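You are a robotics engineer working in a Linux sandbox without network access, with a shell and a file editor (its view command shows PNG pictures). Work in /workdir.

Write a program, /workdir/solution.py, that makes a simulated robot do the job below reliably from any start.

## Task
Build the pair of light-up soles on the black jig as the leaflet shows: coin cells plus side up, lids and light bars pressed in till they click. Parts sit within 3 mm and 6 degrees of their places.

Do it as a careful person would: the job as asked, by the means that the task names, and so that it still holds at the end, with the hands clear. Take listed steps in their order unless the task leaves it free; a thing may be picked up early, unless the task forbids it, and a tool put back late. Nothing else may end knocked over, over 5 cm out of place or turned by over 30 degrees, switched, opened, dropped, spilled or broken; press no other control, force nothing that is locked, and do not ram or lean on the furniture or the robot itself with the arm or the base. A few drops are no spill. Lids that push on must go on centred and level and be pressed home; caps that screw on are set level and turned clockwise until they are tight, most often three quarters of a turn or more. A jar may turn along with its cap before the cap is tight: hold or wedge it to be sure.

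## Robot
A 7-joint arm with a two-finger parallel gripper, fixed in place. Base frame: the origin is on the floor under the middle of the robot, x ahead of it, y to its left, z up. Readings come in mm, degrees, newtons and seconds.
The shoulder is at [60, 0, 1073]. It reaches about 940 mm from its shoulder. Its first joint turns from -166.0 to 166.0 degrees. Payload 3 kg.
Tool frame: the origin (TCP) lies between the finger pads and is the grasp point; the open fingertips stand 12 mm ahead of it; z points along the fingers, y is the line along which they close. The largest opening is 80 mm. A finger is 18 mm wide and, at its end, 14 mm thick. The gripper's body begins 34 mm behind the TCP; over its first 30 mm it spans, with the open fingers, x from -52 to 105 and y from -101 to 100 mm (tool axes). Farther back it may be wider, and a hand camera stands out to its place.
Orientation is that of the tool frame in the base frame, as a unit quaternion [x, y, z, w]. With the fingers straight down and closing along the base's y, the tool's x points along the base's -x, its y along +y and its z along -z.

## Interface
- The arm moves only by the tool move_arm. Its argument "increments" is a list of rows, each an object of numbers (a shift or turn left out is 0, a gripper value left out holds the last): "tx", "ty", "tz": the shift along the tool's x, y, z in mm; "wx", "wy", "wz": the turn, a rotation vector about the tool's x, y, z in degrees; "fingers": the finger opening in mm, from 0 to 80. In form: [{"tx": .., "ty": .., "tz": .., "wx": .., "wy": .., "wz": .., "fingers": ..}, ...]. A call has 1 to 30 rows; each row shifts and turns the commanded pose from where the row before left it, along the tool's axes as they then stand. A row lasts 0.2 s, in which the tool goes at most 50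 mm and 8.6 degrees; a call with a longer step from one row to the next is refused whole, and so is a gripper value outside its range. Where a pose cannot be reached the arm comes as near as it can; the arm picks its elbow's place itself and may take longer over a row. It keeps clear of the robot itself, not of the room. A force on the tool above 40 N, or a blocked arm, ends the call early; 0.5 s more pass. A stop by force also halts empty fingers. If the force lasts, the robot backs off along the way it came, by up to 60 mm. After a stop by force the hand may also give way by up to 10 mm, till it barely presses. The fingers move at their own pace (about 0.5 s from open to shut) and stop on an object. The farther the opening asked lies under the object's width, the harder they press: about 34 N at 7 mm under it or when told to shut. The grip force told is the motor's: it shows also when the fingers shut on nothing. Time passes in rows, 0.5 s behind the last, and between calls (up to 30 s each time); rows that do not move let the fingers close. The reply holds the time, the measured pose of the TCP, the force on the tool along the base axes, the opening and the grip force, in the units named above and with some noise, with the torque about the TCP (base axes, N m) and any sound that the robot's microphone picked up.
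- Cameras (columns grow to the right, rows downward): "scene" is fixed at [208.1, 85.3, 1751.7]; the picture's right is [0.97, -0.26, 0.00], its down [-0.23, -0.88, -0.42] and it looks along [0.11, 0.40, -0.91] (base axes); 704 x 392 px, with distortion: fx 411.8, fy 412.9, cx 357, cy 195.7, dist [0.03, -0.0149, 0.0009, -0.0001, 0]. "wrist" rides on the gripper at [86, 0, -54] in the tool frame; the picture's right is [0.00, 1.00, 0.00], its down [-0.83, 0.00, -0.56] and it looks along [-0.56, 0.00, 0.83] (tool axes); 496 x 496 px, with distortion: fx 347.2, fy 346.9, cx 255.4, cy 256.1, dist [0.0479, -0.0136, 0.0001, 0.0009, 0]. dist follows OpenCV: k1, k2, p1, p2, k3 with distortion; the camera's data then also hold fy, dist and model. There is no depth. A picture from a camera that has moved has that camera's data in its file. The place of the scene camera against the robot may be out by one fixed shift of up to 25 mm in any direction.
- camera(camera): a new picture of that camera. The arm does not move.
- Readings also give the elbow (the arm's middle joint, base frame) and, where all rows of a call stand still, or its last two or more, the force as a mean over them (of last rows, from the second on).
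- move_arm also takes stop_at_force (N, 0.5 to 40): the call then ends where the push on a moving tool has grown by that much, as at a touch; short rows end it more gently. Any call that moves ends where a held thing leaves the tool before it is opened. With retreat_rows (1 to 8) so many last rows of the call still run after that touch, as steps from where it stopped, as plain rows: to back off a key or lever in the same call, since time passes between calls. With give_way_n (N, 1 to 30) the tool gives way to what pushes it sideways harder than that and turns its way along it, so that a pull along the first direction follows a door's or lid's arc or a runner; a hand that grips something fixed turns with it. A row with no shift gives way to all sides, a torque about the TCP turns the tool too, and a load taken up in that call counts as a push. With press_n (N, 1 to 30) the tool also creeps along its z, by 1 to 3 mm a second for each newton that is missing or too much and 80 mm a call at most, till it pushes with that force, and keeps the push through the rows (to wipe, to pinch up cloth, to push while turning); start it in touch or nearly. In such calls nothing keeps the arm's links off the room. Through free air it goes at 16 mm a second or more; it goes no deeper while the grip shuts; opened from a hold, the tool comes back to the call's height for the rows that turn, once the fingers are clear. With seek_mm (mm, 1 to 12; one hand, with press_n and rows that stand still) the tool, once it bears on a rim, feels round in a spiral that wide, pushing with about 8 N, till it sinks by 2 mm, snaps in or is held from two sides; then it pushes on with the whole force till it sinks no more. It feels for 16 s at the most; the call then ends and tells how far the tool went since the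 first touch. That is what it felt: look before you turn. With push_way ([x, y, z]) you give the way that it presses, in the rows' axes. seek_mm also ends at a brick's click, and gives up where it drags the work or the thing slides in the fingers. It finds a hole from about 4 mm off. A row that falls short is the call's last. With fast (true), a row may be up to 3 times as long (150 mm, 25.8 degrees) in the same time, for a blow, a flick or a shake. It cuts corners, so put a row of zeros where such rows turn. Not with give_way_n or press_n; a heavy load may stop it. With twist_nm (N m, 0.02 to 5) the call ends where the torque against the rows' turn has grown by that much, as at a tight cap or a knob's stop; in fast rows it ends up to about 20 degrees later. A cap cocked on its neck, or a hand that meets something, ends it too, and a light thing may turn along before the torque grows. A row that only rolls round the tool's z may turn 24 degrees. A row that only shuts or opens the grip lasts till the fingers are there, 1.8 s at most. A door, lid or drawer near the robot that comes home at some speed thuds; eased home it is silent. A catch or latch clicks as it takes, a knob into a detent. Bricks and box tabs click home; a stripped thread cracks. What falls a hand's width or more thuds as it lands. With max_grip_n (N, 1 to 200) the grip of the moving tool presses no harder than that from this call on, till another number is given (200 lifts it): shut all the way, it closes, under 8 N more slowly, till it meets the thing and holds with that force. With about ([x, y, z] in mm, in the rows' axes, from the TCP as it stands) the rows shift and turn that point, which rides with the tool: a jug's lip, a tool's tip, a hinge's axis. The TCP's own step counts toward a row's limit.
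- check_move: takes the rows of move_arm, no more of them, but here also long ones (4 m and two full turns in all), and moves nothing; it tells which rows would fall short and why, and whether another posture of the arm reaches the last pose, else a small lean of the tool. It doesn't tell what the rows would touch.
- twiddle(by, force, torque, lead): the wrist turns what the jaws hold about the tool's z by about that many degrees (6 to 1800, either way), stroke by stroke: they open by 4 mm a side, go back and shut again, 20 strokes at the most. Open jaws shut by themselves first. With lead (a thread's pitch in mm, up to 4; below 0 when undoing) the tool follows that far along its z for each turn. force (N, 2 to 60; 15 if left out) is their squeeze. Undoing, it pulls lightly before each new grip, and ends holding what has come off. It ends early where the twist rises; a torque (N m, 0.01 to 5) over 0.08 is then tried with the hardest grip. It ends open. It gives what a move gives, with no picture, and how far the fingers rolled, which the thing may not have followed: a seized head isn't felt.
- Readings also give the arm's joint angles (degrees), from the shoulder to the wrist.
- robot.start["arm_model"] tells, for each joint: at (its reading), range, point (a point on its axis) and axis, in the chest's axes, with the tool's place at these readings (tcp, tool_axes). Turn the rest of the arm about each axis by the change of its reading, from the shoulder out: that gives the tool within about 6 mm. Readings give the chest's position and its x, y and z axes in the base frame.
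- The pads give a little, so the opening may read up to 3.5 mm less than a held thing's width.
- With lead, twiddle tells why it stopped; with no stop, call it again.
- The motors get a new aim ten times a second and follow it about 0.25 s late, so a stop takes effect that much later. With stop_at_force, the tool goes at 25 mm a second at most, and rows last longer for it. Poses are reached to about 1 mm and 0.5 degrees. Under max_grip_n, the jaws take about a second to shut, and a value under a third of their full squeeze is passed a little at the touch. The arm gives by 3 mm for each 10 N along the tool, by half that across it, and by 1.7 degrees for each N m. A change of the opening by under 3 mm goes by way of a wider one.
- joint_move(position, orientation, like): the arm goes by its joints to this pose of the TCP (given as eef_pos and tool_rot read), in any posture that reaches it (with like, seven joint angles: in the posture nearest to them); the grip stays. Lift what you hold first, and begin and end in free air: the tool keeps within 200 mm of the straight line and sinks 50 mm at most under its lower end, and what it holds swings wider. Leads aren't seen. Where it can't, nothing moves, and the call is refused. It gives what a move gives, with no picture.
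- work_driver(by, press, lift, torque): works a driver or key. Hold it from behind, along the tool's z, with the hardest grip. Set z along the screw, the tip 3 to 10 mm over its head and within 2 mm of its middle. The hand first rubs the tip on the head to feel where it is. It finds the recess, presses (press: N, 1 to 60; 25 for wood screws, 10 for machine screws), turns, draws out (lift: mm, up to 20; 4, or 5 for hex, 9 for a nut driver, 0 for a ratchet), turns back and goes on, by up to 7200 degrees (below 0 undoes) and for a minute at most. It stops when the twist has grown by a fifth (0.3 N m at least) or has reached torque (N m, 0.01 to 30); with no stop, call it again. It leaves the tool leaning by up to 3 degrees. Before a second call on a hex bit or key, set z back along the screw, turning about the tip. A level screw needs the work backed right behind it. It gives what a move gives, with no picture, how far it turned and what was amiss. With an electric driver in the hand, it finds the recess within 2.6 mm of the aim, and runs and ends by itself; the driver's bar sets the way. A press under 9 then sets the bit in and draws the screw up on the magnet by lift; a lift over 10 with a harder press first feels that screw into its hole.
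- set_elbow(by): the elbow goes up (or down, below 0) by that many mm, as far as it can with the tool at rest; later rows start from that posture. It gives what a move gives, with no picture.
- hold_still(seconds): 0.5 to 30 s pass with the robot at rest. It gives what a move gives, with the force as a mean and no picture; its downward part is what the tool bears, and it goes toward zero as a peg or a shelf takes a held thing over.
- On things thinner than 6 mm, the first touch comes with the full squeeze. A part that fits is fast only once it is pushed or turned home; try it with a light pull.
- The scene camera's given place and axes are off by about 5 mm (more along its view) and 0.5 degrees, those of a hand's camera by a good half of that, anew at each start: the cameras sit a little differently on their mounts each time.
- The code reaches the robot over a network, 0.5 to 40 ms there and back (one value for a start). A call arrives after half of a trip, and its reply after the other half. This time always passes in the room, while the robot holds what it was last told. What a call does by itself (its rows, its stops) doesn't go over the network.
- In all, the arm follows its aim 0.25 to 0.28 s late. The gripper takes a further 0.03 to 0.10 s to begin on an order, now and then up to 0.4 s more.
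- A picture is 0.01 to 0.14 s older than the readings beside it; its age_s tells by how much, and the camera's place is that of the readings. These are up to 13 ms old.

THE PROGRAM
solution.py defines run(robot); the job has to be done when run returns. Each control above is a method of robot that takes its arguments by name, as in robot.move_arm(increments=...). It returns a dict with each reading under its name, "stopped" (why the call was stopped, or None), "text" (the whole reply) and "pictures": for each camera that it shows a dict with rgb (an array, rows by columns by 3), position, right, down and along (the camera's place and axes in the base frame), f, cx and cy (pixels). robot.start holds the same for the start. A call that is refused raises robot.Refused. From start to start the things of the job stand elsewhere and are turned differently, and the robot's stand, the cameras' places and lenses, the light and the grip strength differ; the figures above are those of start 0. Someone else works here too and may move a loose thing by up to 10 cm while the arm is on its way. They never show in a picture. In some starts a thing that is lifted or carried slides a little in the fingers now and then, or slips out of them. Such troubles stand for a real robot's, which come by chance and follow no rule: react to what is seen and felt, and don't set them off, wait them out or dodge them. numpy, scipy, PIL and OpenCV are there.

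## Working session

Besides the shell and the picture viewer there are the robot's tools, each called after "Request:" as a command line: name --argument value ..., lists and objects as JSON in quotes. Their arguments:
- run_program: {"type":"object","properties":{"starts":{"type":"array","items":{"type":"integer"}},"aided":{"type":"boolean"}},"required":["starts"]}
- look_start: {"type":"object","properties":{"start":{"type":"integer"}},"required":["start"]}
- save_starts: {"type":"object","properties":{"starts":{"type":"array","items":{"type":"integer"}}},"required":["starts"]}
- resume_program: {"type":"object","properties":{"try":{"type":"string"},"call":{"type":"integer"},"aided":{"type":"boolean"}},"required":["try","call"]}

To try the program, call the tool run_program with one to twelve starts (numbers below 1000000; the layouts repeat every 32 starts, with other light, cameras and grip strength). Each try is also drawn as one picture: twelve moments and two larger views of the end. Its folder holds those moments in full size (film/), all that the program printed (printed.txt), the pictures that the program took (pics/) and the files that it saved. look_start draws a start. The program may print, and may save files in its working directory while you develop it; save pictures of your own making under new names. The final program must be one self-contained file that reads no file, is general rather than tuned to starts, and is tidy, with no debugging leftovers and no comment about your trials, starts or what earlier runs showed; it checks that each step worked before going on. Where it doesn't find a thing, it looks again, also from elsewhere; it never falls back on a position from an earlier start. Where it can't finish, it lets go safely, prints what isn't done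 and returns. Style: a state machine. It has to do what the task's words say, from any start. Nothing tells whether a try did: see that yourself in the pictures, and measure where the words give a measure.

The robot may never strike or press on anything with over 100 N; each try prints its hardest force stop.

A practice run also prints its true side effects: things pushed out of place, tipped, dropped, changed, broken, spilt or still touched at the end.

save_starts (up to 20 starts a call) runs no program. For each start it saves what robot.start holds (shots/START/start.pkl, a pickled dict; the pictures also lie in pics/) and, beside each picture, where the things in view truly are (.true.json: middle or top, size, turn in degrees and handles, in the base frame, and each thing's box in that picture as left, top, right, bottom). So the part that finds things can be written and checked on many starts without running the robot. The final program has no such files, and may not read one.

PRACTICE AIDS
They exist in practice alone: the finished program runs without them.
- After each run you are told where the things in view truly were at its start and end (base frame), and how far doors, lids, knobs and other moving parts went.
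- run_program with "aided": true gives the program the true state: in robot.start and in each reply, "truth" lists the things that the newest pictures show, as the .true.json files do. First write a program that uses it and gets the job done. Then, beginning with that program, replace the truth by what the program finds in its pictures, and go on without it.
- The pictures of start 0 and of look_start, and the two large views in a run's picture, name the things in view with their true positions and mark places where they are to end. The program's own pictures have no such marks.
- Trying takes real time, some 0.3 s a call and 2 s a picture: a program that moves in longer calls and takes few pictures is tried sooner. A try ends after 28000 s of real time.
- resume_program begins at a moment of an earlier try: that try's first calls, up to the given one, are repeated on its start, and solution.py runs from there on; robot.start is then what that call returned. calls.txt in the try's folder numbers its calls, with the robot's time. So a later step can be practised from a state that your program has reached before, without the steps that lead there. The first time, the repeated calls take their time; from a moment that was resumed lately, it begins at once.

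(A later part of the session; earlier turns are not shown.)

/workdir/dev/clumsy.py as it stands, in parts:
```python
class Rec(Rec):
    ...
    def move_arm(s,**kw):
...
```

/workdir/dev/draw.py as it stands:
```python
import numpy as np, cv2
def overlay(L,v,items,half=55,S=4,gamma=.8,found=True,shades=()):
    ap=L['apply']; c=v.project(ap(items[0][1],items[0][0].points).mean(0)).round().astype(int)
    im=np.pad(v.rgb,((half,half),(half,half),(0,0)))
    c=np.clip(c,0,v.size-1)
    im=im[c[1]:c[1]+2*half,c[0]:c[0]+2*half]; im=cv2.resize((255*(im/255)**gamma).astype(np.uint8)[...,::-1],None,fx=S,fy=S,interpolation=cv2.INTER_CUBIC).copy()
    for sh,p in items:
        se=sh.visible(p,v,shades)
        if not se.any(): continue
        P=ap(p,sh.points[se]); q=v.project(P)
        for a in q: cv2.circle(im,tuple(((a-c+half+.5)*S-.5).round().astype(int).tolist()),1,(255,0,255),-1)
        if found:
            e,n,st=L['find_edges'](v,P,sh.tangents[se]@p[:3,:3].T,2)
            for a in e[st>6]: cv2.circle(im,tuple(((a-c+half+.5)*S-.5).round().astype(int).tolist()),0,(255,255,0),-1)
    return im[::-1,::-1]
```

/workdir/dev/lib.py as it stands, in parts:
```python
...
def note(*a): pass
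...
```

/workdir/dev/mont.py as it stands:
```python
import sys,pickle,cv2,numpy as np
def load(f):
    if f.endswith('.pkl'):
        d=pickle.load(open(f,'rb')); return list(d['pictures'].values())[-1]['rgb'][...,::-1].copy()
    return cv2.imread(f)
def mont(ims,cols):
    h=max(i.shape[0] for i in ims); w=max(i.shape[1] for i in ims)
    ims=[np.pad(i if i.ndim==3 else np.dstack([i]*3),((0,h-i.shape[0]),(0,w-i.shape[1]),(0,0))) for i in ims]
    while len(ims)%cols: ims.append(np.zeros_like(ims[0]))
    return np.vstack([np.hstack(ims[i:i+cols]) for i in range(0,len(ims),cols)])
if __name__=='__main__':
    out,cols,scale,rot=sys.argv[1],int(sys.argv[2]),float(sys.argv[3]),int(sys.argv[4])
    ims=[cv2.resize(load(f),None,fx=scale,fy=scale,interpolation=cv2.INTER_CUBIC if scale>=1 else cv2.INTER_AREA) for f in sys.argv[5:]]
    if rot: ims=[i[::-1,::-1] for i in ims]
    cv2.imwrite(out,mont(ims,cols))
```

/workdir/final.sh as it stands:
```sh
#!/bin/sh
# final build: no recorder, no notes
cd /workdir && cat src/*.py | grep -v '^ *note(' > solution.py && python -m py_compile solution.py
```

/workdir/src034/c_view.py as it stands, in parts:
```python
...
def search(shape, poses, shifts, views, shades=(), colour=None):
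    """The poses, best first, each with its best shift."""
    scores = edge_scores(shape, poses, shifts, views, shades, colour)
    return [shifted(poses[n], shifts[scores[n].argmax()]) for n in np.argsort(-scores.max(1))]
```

View /workdir/pics/lidin.png

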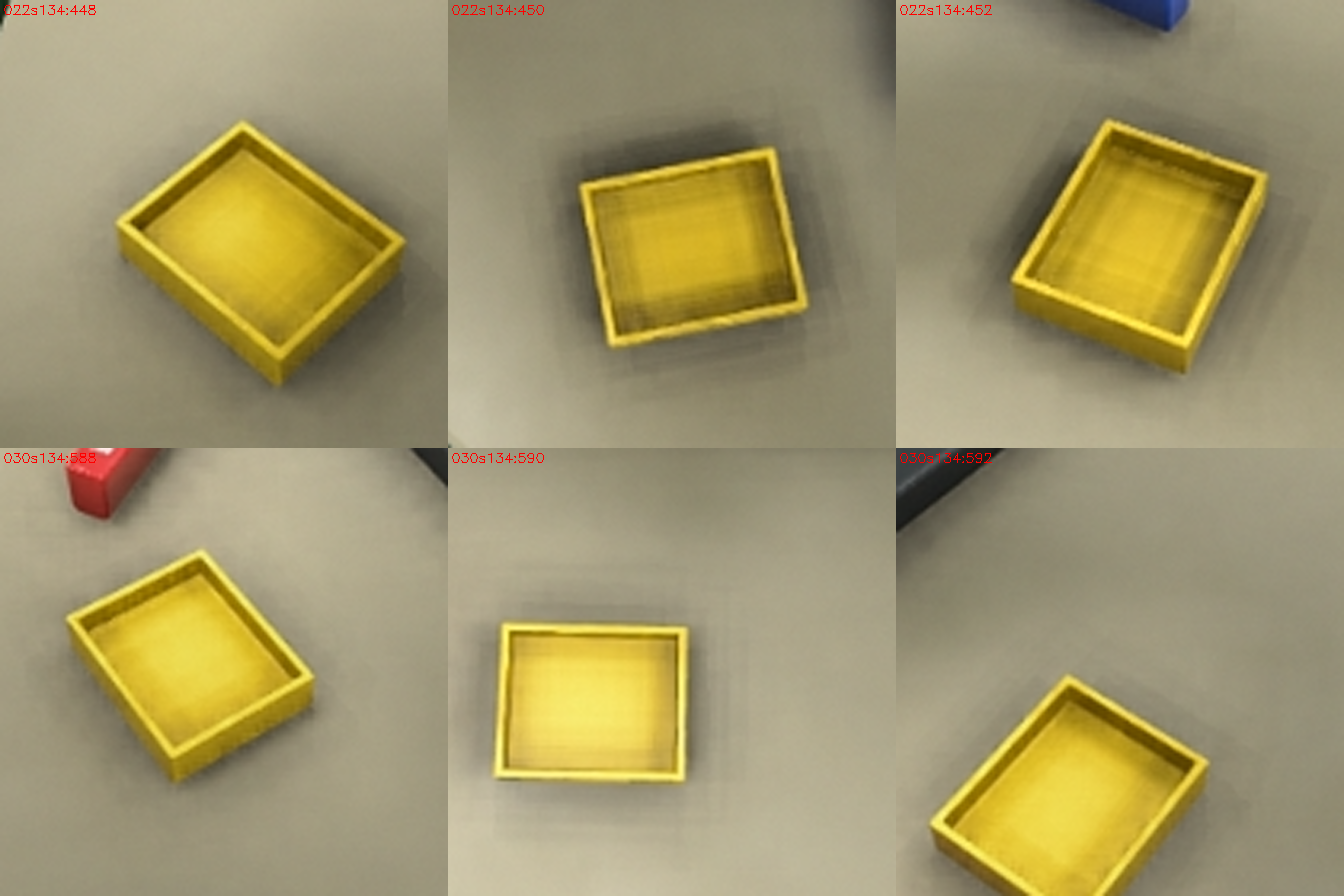

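```bash
cd /workdir && python - <<'E'
import glob,re
import numpy as np
rows=[]
for f in sorted(glob.glob('runs/0*_start*/steps.txt')):
    if int(f[5:8])<18: continue
    name='';L=list(open(f))
    for i,l in enumerate(L):
        if ' == ' in l: name=l
        if ' down ' in l and ' left ' in l and 'lid' in name:
            m=re.search(r'down \[(.*?)\] left (\S+) (\S+) \[(.*?)\] ?(\S*)',l)
            rows.append((f[5:-10],[float(x) for x in m[1].split()],float(m[2]),m[3],[float(x) for x in m[4].split()],m[5],i+1<len(L) and 'hop' in L[i+1]))
print(len(rows))
for tag,sel in (('snap',[r for r in rows if r[5]]),('nosnap',[r for r in rows if not r[5] and not r[6]]),('hop',[r for r in rows if r[6]])):
    print(tag,len(sel))
    for nm,v in (('x',[r[1][0] for r in sel]),('y',[r[1][1] for r in sel]),('z',[r[1][2] for r in sel]),('left',[r[2] for r in sel]),('fz',[r[4][2] for r in sel])):
        print('   ',nm,np.percentile(v,[0,10,50,90,100]).round(2))
for r in rows:
    if r[6]: print(r)
E
cat dev/lib.py | head -40; grep -n "^def fit" -A12 src/*.py | head -30
```

```text
179
snap 57
    x [-0.7 -0.3  0.   0.5  0.8]
    y [-0.7  -0.24  0.1   0.5   0.9 ]
    z [-0.5 -0.2  0.   0.5  1.6]
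    left [-0.52 -0.23  0.03  0.33  1.62]
    fz [-0.6  -0.04  1.4   3.04  4.  ]
nosnap 68
    x [-1.1 -0.3  0.   0.3  0.8]
    y [-1.8  -0.2   0.15  0.53  1.3 ]
    z [0.2  0.77 1.   1.3  1.7 ]
    left [-0.25  0.57  0.83  1.08  1.18]
    fz [0.1  0.7  1.7  2.46 3.6 ]
hop 54
    x [-1.   -0.27  0.    0.3   0.9 ]
    y [-1.1  -0.47  0.2   1.07  2.3 ]
    z [1.2  1.6  2.5  4.77 5.1 ]
    left [1.25 1.54 2.29 4.82 5.15]
    fz [-1.2 -0.4  0.4  1.5  3.4]
('018_start72', [0.0, -0.1, 2.0], 1.77, 'True', [-0.9, 0.2, -0.7], '', True)
('018_start73', [0.3, 0.2, 2.3], 2.29, 'True', [0.2, -1.0, 0.4], '', True)
('018_start73', [0.2, 0.3, 2.3], 2.29, 'True', [0.5, -0.1, -1.2], '', True)
('018_start79', [-0.2, 0.6, 2.5], 2.15, 'True', [-0.2, -0.3, 0.5], '', True)
('018_start79', [-0.1, 0.6, 2.5], 2.14, 'True', [0.2, -0.8, -0.2], '', True)
('018_start79', [-0.0, -0.5, 4.2], 3.84, 'True', [0.0, 0.1, -0.4], '', True)
('018_start79', [0.1, 1.4, 4.2], 3.83, 'True', [0.1, 0.3, 0.5], '', True)
('018_start79', [0.7, -0.2, 2.6], 2.23, 'True', [0.1, -0.3, -0.3], '', True)
('018_start84', [-0.1, 0.2, 2.0], 2.0, 'True', [-0.3, -0.2, 0.7], '', True)
('018_start84', [0.1, 0.6, 2.1], 2.09, 'True', [-0.6, 0.3, 0.2], '', True)
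('018_start86', [0.1, 0.2, 4.4], 4.42, 'True', [1.0, 0.1, 1.8], '', True)
('018_start86', [-0.1, 0.3, 4.4], 4.42, 'True', [0.1, 0.4, 1.5], '', True)
('018_start87', [-0.1, 0.0, 1.3], 1.25, 'False', [0.3, -0.6, 2.1], '', True)
('018_start87', [-0.1, 0.7, 1.3], 1.35, 'False', [-0.5, 0.1, 2.6], '', True)
('018_start87', [-0.0, -0.6, 1.2], 1.25, 'False', [0.2, 0.5, 2.8], '', True)
('018_start87', [0.0, 1.3, 4.4], 4.45, 'True', [-0.5, 0.4, 1.2], '', True)
('018_start87', [0.9, -0.1, 2.2], 2.25, 'True', [0.4, 0.4, 0.1], '', True)
('019_start106', [-0.8, 0.2, 4.7], 4.75, 'True', [0.0, 0.7, 0.7], '', True)
('019_start106', [-0.1, 0.9, 5.1], 5.05, 'True', [-0.5, 0.7, 0.4], '', True)
('019_start106', [0.3, -0.3, 5.0], 5.05, 'True', [0.2, 0.1, 0.9], '', True)
('019_start106', [-0.9, 0.4, 5.1], 5.15, 'True', [-1.0, 0.4, 1.2], '', True)
('019_start106', [0.4, -0.5, 4.9], 4.95, 'True', [-0.4, -0.1, 0.9], '', True)
('019_start106', [-0.2, 1.2, 4.6], 4.65, 'True', [-0.7, 0.5, 1.2], '', True)
('019_start106', [-0.0, -1.1, 4.5], 4.55, 'True', [-0.8, -0.9, 0.3], '', True)
('019_start106', [-0.9, 0.9, 4.8], 4.85, 'True', [-0.1, 0.3, 0.4], '', True)
('019_start106', [0.5, 1.0, 4.6], 4.65, 'True', [0.3, -0.3, 0.3], '', True)
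('019_start106', [0.2, 2.3, 4.6], 4.65, 'True', [0.9, -0.5, 1.2], '', True)
('019_start91', [0.2, 0.1, 5.1], 4.86, 'True', [-0.2, 1.0, 0.8], '', True)
('019_start91', [0.2, 0.5, 4.7], 4.45, 'True', [-0.3, -0.7, 0.1], '', True)
('021_start131', [0.2, -0.3, 1.7], 1.72, 'True', [-1.4, -0.4, -0.4], '', True)
('022_start134', [-0.2, -0.5, 1.7], 1.73, 'True', [0.4, -0.3, -0.1], '', True)
('022_start136', [-0.0, 0.3, 1.9], 1.88, 'True', [0.9, 0.9, -0.4], '', True)
('022_start139', [0.1, 0.2, 1.4], 1.42, 'True', [-0.3, -0.4, 1.2], '', True)
('022_start139', [0.2, -0.1, 1.6], 1.58, 'False', [-0.2, -0.8, 3.4], '', True)
('029_start136', [0.2, 0.3, 2.1], 2.14, 'True', [-0.4, -0.2, -0.6], '', True)
('030_start142', [-0.0, -0.4, 1.7], 1.75, 'True', [-0.3, -0.6, 0.2], '', True)
('031_start140', [-0.0, -0.2, 2.0], 1.96, 'True', [0.1, 0.3, 1.0], '', True)
('031_start148', [0.2, 0.2, 4.6], 2.64, 'True', [0.1, -0.7, -0.5], '', True)
('031_start150', [-0.2, -0.2, 2.5], 2.08, 'True', [0.1, 0.2, 0.1], '', True)
('032_start155', [0.3, 0.5, 1.3], 1.31, 'False', [0.3, 0.2, 1.5], '', True)
('032_start155', [0.1, 1.2, 2.3], 2.31, 'True', [-0.4, -1.2, 1.4], '', True)
('032_start157', [0.3, 0.2, 4.2], 4.23, 'True', [0.5, -0.5, 0.4], '', True)
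('032_start158', [0.1, 0.1, 1.7], 1.54, 'True', [-0.3, 0.1, 0.5], '', True)
('032_start159', [0.1, 0.0, 2.1], 2.09, 'True', [-0.6, 0.4, 0.6], '', True)
('033_start160', [-0.0, -0.1, 4.2], 3.71, 'True', [0.1, 1.1, -0.2], '', True)
('033_start163', [-0.5, -0.1, 1.8], 1.78, 'True', [1.5, 0.7, 0.4], '', True)
('033_start164', [-0.1, -0.0, 1.6], 1.55, 'True', [0.8, -0.1, -0.1], '', True)
('033_start166', [0.5, -0.2, 4.4], 4.4, 'True', [0.2, 0.0, -0.1], '', True)
('033_start167', [0.0, 0.9, 4.2], 4.21, 'True', [0.0, 0.2, -0.3], '', True)
('033_start167', [-0.2, 0.1, 1.6], 1.6, 'True', [0.7, 0.5, 0.0], '', True)
('033_start167', [0.2, -0.7, 2.2], 2.2, 'True', [-0.4, -0.3, 0.2], '', True)
('033_start167', [-1.0, 0.2, 4.5], 4.5, 'True', [-0.7, 0.1, 0.3], '', True)
('035_start170', [-0.2, 0.3, 4.3], 4.05, 'True', [-0.7, 1.0, 1.2], '', True)
('035_start170', [-0.3, 1.1, 4.4], 4.15, 'True', [0.4, 0.0, 0.4], '', True)
import glob,pickle,sys,json,os,time
sys.path.insert(0,'/workdir/dev')
from mont import mont
from draw import overlay as _ov
for _f in sorted(glob.glob('/workdir/src/*.py')): exec(compile(open(_f).read(),_f,'exec'))
np.set_printoptions(suppress=True,linewidth=200,precision=2)
_G=globals()
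def overlay(*a,**k): return _ov(_G,*a,**k)
def truth(i):
    T={}
    for c in('scene','wrist'):
        for t in json.load(open(f'/workdir/shots/{i%32}/pics/000_{c}.true.json'))['things']: T[(t['name'],*t['centre'])]=t
    return list(T.values())
def rundir(r): return r if os.path.isdir(str(r)) else glob.glob(f'/workdir/runs/{int(r):03d}_*')[0]
def replies(r):
    out={}
    with open(rundir(r)+'/replies.pk','rb') as f:
        while True:
            try: n,k,kw,o=pickle.load(f)
            except Exception: break
            out[n]=(k,kw,o)
    return out
class FakeRobot:
    def __init__(s,st): s.start=st
def survey(d):
    R=replies(d); arm=Arm(FakeRobot(R[0][2]))
    jig,arm.mount,arm.mount_error,arm.reading_shift=pickle.load(open(d+'/cal.pk','rb'))
    vs=[]; op=80
    for n,(k,kw,o) in R.items():
        if 'opening' in o: op=o['opening']
        if k=='camera' and 'wrist' in o['pictures']:
            v=arm.correct(View(o['pictures']['wrist'],opening=op)); v.n=n; vs.append(v)
    return arm,jig,vs
def note(*a): pass
KINDS=list(KIT)
def on_plane(self, pixels, z):
    """Where the rays through these pixels meet the level plane at height z."""
    matrix = np.diag([*self.focal, 1.0])
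    matrix[:2, 2] = self.middle
    flat = cv2.undistortPoints(np.asarray(pixels, float).reshape(-1, 1, 2), matrix, self.dist)
src/c_view.py:137:def fit(shape, pose, views, slack, reaches=(6, 3, 2, 1.5), axes=None, shades=()):
src/c_view.py-138-    """Moves a shape until its edges lie on those of the pictures.
src/c_view.py-139-
src/c_view.py-140-    slack: how far the pose may be out along and about the axes (the base's unless given).
src/c_view.py-141-    shades: (pose, low, high) of boxes that may hide it.
src/c_view.py-142-    Returns the pose and the share of its visible edges that the pictures bear out.
src/c_view.py-143-    """
src/c_view.py-144-    axes = np.eye(3) if axes is None else axes
src/c_view.py-145-    slack = np.asarray(slack, float)
src/c_view.py-146-    start, change, support = pose, np.zeros(6), 0.0
src/c_view.py-147-    for reach in reaches:
src/c_view.py-148-        matches, count = [], 0
src/c_view.py-149-        for view in views:
```

```bash
cd /workdir && cat > solution.py <<'E'
def run(robot):
    print(robot.start.get('heard'), robot.start.get('eef_pos'))
    r=robot.move_arm(increments=[{"tz":-1.0}]*8+[{"tz":-8.0}]*4+[{"tz":0.0}],give_way_n=12.0)
    print(r['eef_pos'],r['opening'],r.get('heard'))
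    r=robot.camera(camera="wrist")
    for t in r['truth']:
        if any(k in t['name'] for k in ('cell','case','lid')): print(t)
E
```

```text
(no output)
```

Request:
resume_program --try "034_start169" --call 803 --aided true

```text
start 169: the program ran to its end; ended at 837 s after 2 calls; force stops 0; side effects: ls lid r is still touched; picture: runs/048_start169/film.png
truly, at the start (base frame, mm): left trainer sole middle [312.0, 597.0, 751.0], turned -42.0 degrees; battery case middle [229.0, 431.0, 748.0], turned 92.0 degrees; coin cell middle [245.0, 700.0, 759.0], turned -43.0 degrees; forefoot pad middle [202.0, 607.0, 746.0], turned 10.0 degrees; right trainer sole middle [583.0, 326.0, 751.0], turned -37.0 degrees; battery case middle [388.0, 260.0, 748.0], turned -25.0 degrees; coin cell middle [681.0, 299.0, 759.0], turned -35.0 degrees; forefoot pad middle [484.0, 228.0, 746.0], turned -105.0 degrees; light bar middle [186.0, 537.0, 746.0], turned 178.0 degrees; light bar middle [148.0, 507.0, 746.0], turned 45.0 degrees; battery lid middle [76.0, 532.0, 744.0], turned 11.0 degrees; light bar middle [441.0, 179.0, 746.0], turned 133.0 degrees; light bar middle [516.0, 119.0, 746.0], turned 65.0 degrees; battery lid middle [265.0, 365.0, 744.0], turned -176.0 degrees; parts board middle [245.0, 700.0, 748.0], turned -43.0 degrees; small top block middle [43.0, 603.0, 757.0], turned -42.0 degrees
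truly, at the end (base frame, mm): left trainer sole middle [412.0, 496.0, 761.0], turned -47.0 degrees; battery case middle [369.0, 458.0, 767.0], turned 133.0 degrees; coin cell middle [368.0, 458.0, 772.0], turned -127.0 degrees; forefoot pad middle [202.0, 607.0, 746.0], turned 10.0 degrees; right trainer sole middle [486.0, 420.0, 761.0], turned -44.0 degrees; battery case middle [446.0, 378.0, 767.0], turned -44.0 degrees; coin cell middle [446.0, 378.0, 772.0], turned -40.0 degrees; forefoot pad middle [484.0, 228.0, 746.0], turned -105.0 degrees; light bar middle [186.0, 537.0, 746.0], turned 178.0 degrees; light bar middle [148.0, 507.0, 746.0], turned 45.0 degrees; battery lid middle [76.0, 532.0, 744.0], turned 11.0 degrees; light bar middle [441.0, 179.0, 746.0], turned 133.0 degrees; light bar middle [516.0, 119.0, 746.0], turned 65.0 degrees; battery lid middle [369.0, 458.0, 816.0], turned 133.0 degrees; parts board middle [245.0, 700.0, 748.0], turned -43.0 degrees; large top block middle [113.0, 673.0, 759.0], turned -43.0 degrees
None [366.3, 455.9, 789.6]
[366.8, 455.9, 829.8] 28.2 None
{'name': 'battery case', 'centre': [369.0, 458.0, 767.0], 'size': [29.0, 35.0, 16.0], 'yaw': 133.0, 'tilt': 0, 'foot_top_z': [759.0, 775.0]}
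{'name': 'coin cell', 'centre': [368.0, 458.0, 772.0], 'size': [20.0, 20.0, 3.0], 'yaw': -127.0, 'tilt': 0, 'foot_top_z': [771.0, 774.0]}
{'name': 'battery case', 'centre': [446.0, 378.0, 767.0], 'size': [29.0, 35.0, 16.0], 'yaw': -44.0, 'tilt': 0, 'foot_top_z': [759.0, 774.0]}
{'name': 'coin cell', 'centre': [446.0, 378.0, 772.0], 'size': [20.0, 20.0, 3.0], 'yaw': -40.0, 'tilt': 0, 'foot_top_z': [771.0, 774.0]}
{'name': 'battery lid', 'centre': [76.0, 532.0, 744.0], 'size': [29.0, 35.0, 9.0], 'yaw': 11.0, 'tilt': 0, 'foot_top_z': [740.0, 749.0]}
{'name': 'battery lid', 'centre': [369.0, 458.0, 816.0], 'size': [29.0, 35.0, 9.0], 'yaw': 133.0, 'tilt': 2, 'foot_top_z': [811.0, 821.0]}
```

```bash
cd /workdir; sh final.sh && cp solution.py final049.py && rm -rf src049 && cp -r src src049 && python -c "import ast;ast.parse(open('solution.py').read())" && grep -c "note(" solution.py
```

```text
0
```

Request:
run_program --starts '[176,177,178,179,180,181,182,183]'

```text
start 176: the program ran to its end; ended at 503 s after 412 calls; force stops 0; side effects: none; picture: runs/049_start176/film.png
truly, at the start (base frame, mm): left trainer sole middle [219.0, 717.0, 751.0], turned -46.0 degrees; battery case middle [138.0, 532.0, 748.0], turned 49.0 degrees; coin cell middle [167.0, 779.0, 759.0], turned -51.0 degrees; forefoot pad middle [75.0, 687.0, 746.0], turned 20.0 degrees; right trainer sole middle [478.0, 471.0, 751.0], turned 131.0 degrees; battery case middle [283.0, 381.0, 748.0], turned -30.0 degrees; coin cell middle [613.0, 465.0, 759.0], turned -52.0 degrees; forefoot pad middle [352.0, 258.0, 746.0], turned -19.0 degrees; light bar middle [151.0, 620.0, 746.0], turned -129.0 degrees; light bar middle [94.0, 597.0, 746.0], turned -89.0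 degrees; battery lid middle [182.0, 469.0, 744.0], turned 106.0 degrees; light bar middle [517.0, 343.0, 746.0], turned -72.0 degrees; light bar middle [241.0, 430.0, 746.0], turned -13.0 degrees; battery lid middle [305.0, 321.0, 744.0], turned 113.0 degrees
truly, at the end (base frame, mm): left trainer sole middle [307.0, 600.0, 761.0], turned -45.0 degrees; battery case middle [266.0, 558.0, 767.0], turned -45.0 degrees; forefoot pad middle [340.0, 631.0, 772.0], turned -47.0 degrees; right trainer sole middle [380.0, 526.0, 761.0], turned -46.0 degrees; battery case middle [339.0, 485.0, 767.0], turned -46.0 degrees; forefoot pad middle [411.0, 559.0, 772.0], turned -36.0 degrees; light bar middle [291.0, 607.0, 771.0], turned 135.0 degrees; light bar middle [364.0, 533.0, 771.0], turned 134.0 degrees; battery lid middle [266.0, 558.0, 775.0], turned 135.0 degrees; light bar middle [387.0, 510.0, 771.0], turned -46.0 degrees; light bar middle [314.0, 584.0, 771.0], turned -45.0 degrees; battery lid middle [339.0, 485.0, 775.0], turned 134.0 degrees; light-up sole leaflet middle [527.0, 751.0, 873.0], turned -40.0 degrees; parts board middle [167.0, 779.0, 748.0], turned -51.0 degrees; parts board middle [613.0, 465.0, 748.0], turned -52.0 degrees; medium heel part middle [99.0, 870.0, 770.0], turned -42.0 degrees
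Both soles are built.

start 177: the program ran to its end; ended at 463 s after 391 calls; force stops 0; side effects: none; picture: runs/049_start177/film.png
truly, at the start (base frame, mm): left trainer sole middle [333.0, 655.0, 751.0], turned -48.0 degrees; battery case middle [298.0, 409.0, 748.0], turned -12.0 degrees; coin cell middle [216.0, 741.0, 759.0], turned -68.0 degrees; forefoot pad middle [206.0, 493.0, 746.0], turned 42.0 degrees; right trainer sole middle [560.0, 387.0, 751.0], turned -52.0 degrees; battery case middle [437.0, 262.0, 748.0], turned -85.0 degrees; coin cell middle [675.0, 381.0, 759.0], turned -43.0 degrees; forefoot pad middle [329.0, 319.0, 746.0], turned 56.0 degrees; light bar middle [105.0, 629.0, 746.0], turned -129.0 degrees; light bar middle [198.0, 422.0, 746.0], turned 59.0 degrees; battery lid middle [145.0, 573.0, 744.0], turned -165.0 degrees; light bar middle [392.0, 207.0, 746.0], turned 47.0 degrees; light bar middle [466.0, 221.0, 746.0], turned 133.0 degrees; battery lid middle [241.0, 373.0, 744.0], turned -38.0 degrees; small top block middle [8.0, 638.0, 757.0], turned -42.0 degrees; large top block middle [77.0, 708.0, 759.0], turned -43.0 degrees
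truly, at the end (base frame, mm): left trainer sole middle [378.0, 530.0, 761.0], turned -45.0 degrees; battery case middle [337.0, 489.0, 767.0], turned -44.0 degrees; forefoot pad middle [412.0, 561.0, 772.0], turned -7.0 degrees; right trainer sole middle [450.0, 457.0, 761.0], turned -46.0 degrees; forefoot pad middle [483.0, 489.0, 772.0], turned 24.0 degrees; light bar middle [362.0, 537.0, 771.0], turned 135.0 degrees; light bar middle [385.0, 513.0, 771.0], turned -45.0 degrees; battery lid middle [408.0, 417.0, 775.0], turned 133.0 degrees; light bar middle [457.0, 440.0, 771.0], turned -47.0 degrees; light bar middle [434.0, 464.0, 771.0], turned 134.0 degrees; battery lid middle [337.0, 489.0, 775.0], turned -46.0 degrees; light-up sole leaflet middle [567.0, 720.0, 873.0], turned -43.0 degrees; parts board middle [675.0, 381.0, 748.0], turned -43.0 degrees; parts board middle [216.0, 741.0, 748.0], turned -68.0 degrees; medium heel part middle [170.0, 799.0, 770.0], turned -42.0 degrees; large top block middle [77.0, 708.0, 759.0], turned -43.0 degrees
Both soles are built.

start 178: the program ran to its end; ended at 538 s after 443 calls; force stops 0; side effects: none; picture: runs/049_start178/film.png
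truly, at the start (base frame, mm): left trainer sole middle [457.0, 510.0, 751.0], turned -44.0 degrees; battery case middle [436.0, 171.0, 748.0], turned -117.0 degrees; coin cell middle [415.0, 612.0, 759.0], turned -81.0 degrees; forefoot pad middle [473.0, 212.0, 746.0], turned -135.0 degrees; right trainer sole middle [705.0, 244.0, 751.0], turned 121.0 degrees; battery case middle [345.0, 275.0, 748.0], turned -86.0 degrees; coin cell middle [835.0, 237.0, 759.0], turned -34.0 degrees; forefoot pad middle [572.0, 171.0, 746.0], turned 114.0 degrees; light bar middle [403.0, 256.0, 746.0], turned -20.0 degrees; light bar middle [365.0, 705.0, 746.0], turned 162.0 degrees; battery lid middle [318.0, 429.0, 744.0], turned 139.0 degrees; light bar middle [682.0, 54.0, 746.0], turned -61.0 degrees; light bar middle [497.0, 137.0, 746.0], turned -115.0 degrees; battery lid middle [615.0, -7.0, 744.0], turned 103.0 degrees
truly, at the end (base frame, mm): left trainer sole middle [520.0, 388.0, 761.0], turned -44.0 degrees; battery case middle [551.0, 273.0, 767.0], turned -45.0 degrees; forefoot pad middle [552.0, 419.0, 772.0], turned -131.0 degrees; right trainer sole middle [592.0, 314.0, 761.0], turned -45.0 degrees; forefoot pad middle [623.0, 347.0, 772.0], turned 80.0 degrees; light bar middle [503.0, 394.0, 771.0], turned -43.0 degrees; light bar middle [576.0, 321.0, 771.0], turned -45.0 degrees; battery lid middle [479.0, 346.0, 775.0], turned 136.0 degrees; light bar middle [599.0, 298.0, 771.0], turned -45.0 degrees; light bar middle [527.0, 371.0, 771.0], turned -44.0 degrees; battery lid middle [551.0, 273.0, 775.0], turned 135.0 degrees; light-up sole leaflet middle [783.0, 537.0, 873.0], turned -44.0 degrees; parts board middle [835.0, 237.0, 748.0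], turned -34.0 degrees; parts board middle [415.0, 612.0, 748.0], turned -81.0 degrees; medium heel part middle [311.0, 657.0, 770.0], turned -42.0 degrees; large top block middle [219.0, 566.0, 759.0], turned -43.0 degrees
blue light bar in the right sole: it lies beside its place
Both soles are built.

start 179: the program ran to its end; ended at 485 s after 387 calls; force stops 0; side effects: none; picture: runs/049_start179/film.png
truly, at the start (base frame, mm): left trainer sole middle [333.0, 592.0, 751.0], turned -41.0 degrees; battery case middle [332.0, 272.0, 748.0], turned -71.0 degrees; coin cell middle [249.0, 665.0, 759.0], turned -38.0 degrees; forefoot pad middle [178.0, 612.0, 746.0], turned 54.0 degrees; right trainer sole middle [594.0, 361.0, 751.0], turned 130.0 degrees; battery case middle [267.0, 420.0, 748.0], turned -9.0 degrees; coin cell middle [647.0, 256.0, 759.0], turned -35.0 degrees; forefoot pad middle [772.0, 484.0, 746.0], turned 15.0 degrees; light bar middle [298.0, 336.0, 746.0], turned 10.0 degrees; light bar middle [203.0, 568.0, 746.0], turned -29.0 degrees; battery lid middle [386.0, 210.0, 744.0], turned -82.0 degrees; light bar middle [556.0, 220.0, 746.0], turned -95.0 degrees; light bar middle [479.0, 215.0, 746.0], turned -79.0 degrees; battery lid middle [527.0, 116.0, 744.0], turned 120.0 degrees; small top block middle [43.0, 603.0, 757.0], turned -42.0 degrees; large top block middle [113.0, 673.0, 759.0], turned -43.0 degrees
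truly, at the end (base frame, mm): left trainer sole middle [413.0, 494.0, 761.0], turned -45.0 degrees; battery case middle [445.0, 379.0, 767.0], turned -45.0 degrees; forefoot pad middle [447.0, 525.0, 772.0], turned -39.0 degrees; right trainer sole middle [486.0, 421.0, 761.0], turned -45.0 degrees; battery case middle [372.0, 453.0, 767.0], turned -44.0 degrees; forefoot pad middle [518.0, 454.0, 772.0], turned -164.0 degrees; light bar middle [397.0, 501.0, 771.0], turned -45.0 degrees; light bar middle [420.0, 477.0, 771.0], turned -46.0 degrees; battery lid middle [372.0, 453.0, 775.0], turned -45.0 degrees; light bar middle [493.0, 404.0, 771.0], turned -45.0 degrees; light bar middle [470.0, 428.0, 771.0], turned -45.0 degrees; battery lid middle [445.0, 379.0, 775.0], turned 135.0 degrees; light-up sole leaflet middle [550.0, 708.0, 873.0], turned -48.0 degrees; parts board middle [647.0, 256.0, 748.0], turned -35.0 degrees; parts board middle [249.0, 665.0, 748.0], turned -38.0 degrees; medium heel part middle [205.0, 763.0, 770.0], turned -42.0 degrees
Both soles are built.

start 180: the program ran to its end; ended at 543 s after 439 calls; force stops 0; side effects: none; picture: runs/049_start180/film.png
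truly, at the start (base frame, mm): left trainer sole middle [173.0, 610.0, 751.0], turned -139.0 degrees; battery case middle [173.0, 366.0, 748.0], turned 103.0 degrees; coin cell middle [199.0, 716.0, 759.0], turned -34.0 degrees; forefoot pad middle [87.0, 577.0, 746.0], turned -46.0 degrees; right trainer sole middle [536.0, 353.0, 751.0], turned -45.0 degrees; coin cell middle [676.0, 359.0, 759.0], turned -72.0 degrees; forefoot pad middle [344.0, 236.0, 746.0], turned 1.0 degrees; light bar middle [253.0, 698.0, 746.0], turned 139.0 degrees; light bar middle [75.0, 512.0, 746.0], turned 93.0 degrees; battery lid middle [271.0, 323.0, 744.0], turned 42.0 degrees; light bar middle [416.0, 185.0, 746.0], turned -70.0 degrees; light bar middle [280.0, 254.0, 746.0], turned -43.0 degrees; battery lid middle [422.0, 103.0, 744.0], turned -180.0 degrees
truly, at the end (base frame, mm): left trainer sole middle [342.0, 494.0, 761.0], turned -45.0 degrees; battery case middle [300.0, 453.0, 767.0], turned 135.0 degrees; forefoot pad middle [446.0, 453.0, 772.0], turned -133.0 degrees; right trainer sole middle [415.0, 420.0, 761.0], turned -45.0 degrees; battery case middle [374.0, 379.0, 767.0], turned 135.0 degrees; forefoot pad middle [375.0, 525.0, 772.0], turned -7.0 degrees; light bar middle [326.0, 501.0, 771.0], turned 135.0 degrees; light bar middle [399.0, 427.0, 771.0], turned -45.0 degrees; battery lid middle [300.0, 453.0, 775.0], turned -45.0 degrees; light bar middle [422.0, 403.0, 771.0], turned -46.0 degrees; light bar middle [349.0, 477.0, 771.0], turned -45.0 degrees; battery lid middle [374.0, 379.0, 775.0], turned 135.0 degrees; light-up sole leaflet middle [570.0, 624.0, 873.0], turned -46.0 degrees; parts board middle [676.0, 359.0, 748.0], turned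 -72.0 degrees; parts board middle [199.0, 716.0, 748.0], turned -34.0 degrees; medium heel part middle [134.0, 763.0, 770.0], turned -42.0 degrees
right sole: it slipped from the fingers
forefoot pad in the right sole: it slipped from the fingers
Both soles are built.

start 181: the program ran to its end; ended at 514 s after 418 calls; force stops 0; side effects: none; picture: runs/049_start181/film.png
truly, at the start (base frame, mm): left trainer sole middle [198.0, 659.0, 751.0], turned -44.0 degrees; battery case middle [92.0, 552.0, 748.0], turned 33.0 degrees; forefoot pad middle [4.0, 552.0, 746.0], turned -124.0 degrees; right trainer sole middle [454.0, 418.0, 751.0], turned -49.0 degrees; battery case middle [360.0, 215.0, 748.0], turned -107.0 degrees; coin cell middle [608.0, 425.0, 759.0], turned -47.0 degrees; forefoot pad middle [450.0, 289.0, 746.0], turned -123.0 degrees; light bar middle [120.0, 453.0, 746.0], turned 89.0 degrees; battery lid middle [206.0, 405.0, 744.0], turned 34.0 degrees; light bar middle [138.0, 392.0, 746.0], turned 3.0 degrees; light bar middle [307.0, 297.0, 746.0], turned -144.0 degrees; battery lid middle [239.0, 352.0, 744.0], turned 95.0 degrees
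truly, at the end (base frame, mm): left trainer sole middle [272.0, 564.0, 761.0], turned -45.0 degrees; battery case middle [231.0, 523.0, 767.0], turned -45.0 degrees; forefoot pad middle [305.0, 595.0, 772.0], turned 168.0 degrees; right trainer sole middle [345.0, 491.0, 761.0], turned -45.0 degrees; battery case middle [304.0, 449.0, 767.0], turned -45.0 degrees; forefoot pad middle [376.0, 524.0, 772.0], turned -139.0 degrees; light bar middle [255.0, 571.0, 771.0], turned -45.0 degrees; light bar middle [329.0, 498.0, 771.0], turned -45.0 degrees; battery lid middle [231.0, 523.0, 775.0], turned -45.0 degrees; light bar middle [352.0, 475.0, 771.0], turned -45.0 degrees; light bar middle [279.0, 548.0, 771.0], turned 136.0 degrees; battery lid middle [304.0, 449.0, 775.0], turned 135.0 degrees; light-up sole leaflet middle [490.0, 730.0, 873.0], turned -41.0 degrees; parts board middle [608.0, 425.0, 748.0], turned -47.0 degrees; medium heel part middle [63.0, 834.0, 770.0], turned -42.0 degrees; large top block middle [-29.0, 743.0, 759.0], turned -43.0 degrees
red light bar in the left sole: it is not where it was
Both soles are built.

start 182: the program ran to its end; ended at 534 s after 447 calls; force stops 0; side effects: none; picture: runs/049_start182/film.png
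truly, at the start (base frame, mm): left trainer sole middle [206.0, 527.0, 751.0], turned -39.0 degrees; battery case middle [265.0, 401.0, 748.0], turned -1.0 degrees; coin cell middle [345.0, 680.0, 759.0], turned -17.0 degrees; forefoot pad middle [315.0, 782.0, 746.0], turned 122.0 degrees; right trainer sole middle [589.0, 409.0, 751.0], turned 139.0 degrees; battery case middle [480.0, 306.0, 748.0], turned 58.0 degrees; coin cell middle [695.0, 371.0, 759.0], turned -30.0 degrees; forefoot pad middle [599.0, 305.0, 746.0], turned 35.0 degrees; light bar middle [206.0, 420.0, 746.0], turned 118.0 degrees; light bar middle [311.0, 291.0, 746.0], turned 24.0 degrees; battery lid middle [224.0, 706.0, 744.0], turned 92.0 degrees; light bar middle [540.0, 278.0, 746.0], turned -101.0 degrees; light bar middle [345.0, 333.0, 746.0], turned 144.0 degrees; battery lid middle [505.0, 192.0, 744.0], turned 107.0 degrees; parts board middle [695.0, 371.0, 748.0], turned -30.0 degrees; light-up sole leaflet middle [645.0, 663.0, 873.0], turned -46.0 degrees
truly, at the end (base frame, mm): left trainer sole middle [378.0, 529.0, 761.0], turned -45.0 degrees; battery case middle [337.0, 487.0, 767.0], turned -45.0 degrees; forefoot pad middle [411.0, 560.0, 772.0], turned 76.0 degrees; right trainer sole middle [451.0, 455.0, 761.0], turned -45.0 degrees; battery case middle [410.0, 413.0, 767.0], turned 135.0 degrees; forefoot pad middle [483.0, 488.0, 772.0], turned 25.0 degrees; light bar middle [362.0, 536.0, 771.0], turned 135.0 degrees; light bar middle [435.0, 462.0, 771.0], turned -45.0 degrees; battery lid middle [337.0, 487.0, 775.0], turned 135.0 degrees; light bar middle [458.0, 439.0, 771.0], turned -45.0 degrees; light bar middle [385.0, 512.0, 771.0], turned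 134.0 degrees; battery lid middle [410.0, 413.0, 775.0], turned 135.0 degrees; parts board middle [345.0, 680.0, 748.0], turned -17.0 degrees; light-up sole leaflet middle [645.0, 663.0, 873.0], turned -46.0 degrees; parts board middle [695.0, 371.0, 748.0], turned -30.0 degrees; medium heel part middle [170.0, 799.0, 770.0], turned -42.0 degrees
left sole: it is not where it was
Both soles are built.

start 183: the program ran to its end; ended at 503 s after 413 calls; force stops 0; side effects: none; picture: runs/049_start183/film.png
truly, at the start (base frame, mm): left trainer sole middle [232.0, 773.0, 751.0], turned -42.0 degrees; battery case middle [182.0, 576.0, 748.0], turned -148.0 degrees; coin cell middle [160.0, 848.0, 759.0], turned -66.0 degrees; forefoot pad middle [72.0, 805.0, 746.0], turned 4.0 degrees; right trainer sole middle [469.0, 489.0, 751.0], turned -43.0 degrees; battery case middle [471.0, 370.0, 748.0], turned 81.0 degrees; coin cell middle [635.0, 552.0, 759.0], turned -43.0 degrees; forefoot pad middle [398.0, 293.0, 746.0], turned -136.0 degrees; light bar middle [64.0, 653.0, 746.0], turned 155.0 degrees; light bar middle [85.0, 611.0, 746.0], turned 114.0 degrees; battery lid middle [123.0, 543.0, 744.0], turned 40.0 degrees; light bar middle [251.0, 454.0, 746.0], turned -176.0 degrees; light bar middle [306.0, 403.0, 746.0], turned 158.0 degrees; battery lid middle [218.0, 526.0, 744.0], turned -105.0 degrees
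truly, at the end (base frame, mm): left trainer sole middle [307.0, 671.0, 761.0], turned -45.0 degrees; battery case middle [266.0, 630.0, 767.0], turned 135.0 degrees; forefoot pad middle [340.0, 702.0, 772.0], turned -99.0 degrees; right trainer sole middle [380.0, 598.0, 761.0], turned -46.0 degrees; forefoot pad middle [411.0, 630.0, 772.0], turned -148.0 degrees; light bar middle [387.0, 582.0, 771.0], turned 133.0 degrees; light bar middle [314.0, 655.0, 771.0], turned 135.0 degrees; battery lid middle [337.0, 559.0, 775.0], turned -46.0 degrees; light bar middle [290.0, 678.0, 771.0], turned 136.0 degrees; light bar middle [364.0, 606.0, 771.0], turned 133.0 degrees; battery lid middle [266.0, 630.0, 775.0], turned 135.0 degrees; light-up sole leaflet middle [540.0, 822.0, 873.0], turned -42.0 degrees; parts board middle [160.0, 848.0, 748.0], turned -66.0 degrees; parts board middle [635.0, 552.0, 748.0], turned -43.0 degrees; medium heel part middle [99.0, 940.0, 770.0], turned -42.0 degrees; large top block middle [7.0, 849.0, 759.0], turned -43.0 degrees
Both soles are built.
```

```bash
cd /workdir; python - <<'E'
import glob,cv2,numpy as np
d='runs/049_start178'
L=[l.split() for l in open(d+'/calls.txt')]
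s=''.join('c' if l[3]=='camera' else 'm' if l[3]=='move_arm' else 'X' for l in L)
print(301,s[300:])
P=sorted(int(f.split('/')[-1].split('_')[0]) for f in glob.glob(d+'/pics/*_wrist.png'))[1:]
ims=[]
for n in P[-30:-12]:
    im=cv2.imread(f'{d}/pics/{n:03d}_wrist.png')[::-1,::-1][0:330,110:380].copy(); cv2.putText(im,str(n),(3,14),0,.5,(0,0,255)); ims.append(im)
cv2.imwrite('pics/m178.png',np.vstack([np.hstack(ims[i:i+6]) for i in range(0,18,6)]))
E
```

```text
301 cmmcmcmmmmmmmcmmmmmmmmcmmmmmcmmmmcmmcmcmmmcmmmcmmmmmcmcmcmcmcmcmcmcmmmmcmmcmcmmmmmmmcmmmmmcmmmmcmmcmcmmmmmcmmmmmcmmmmmmmmcmmcmcmmmmmmmcmmmmmcmc
```

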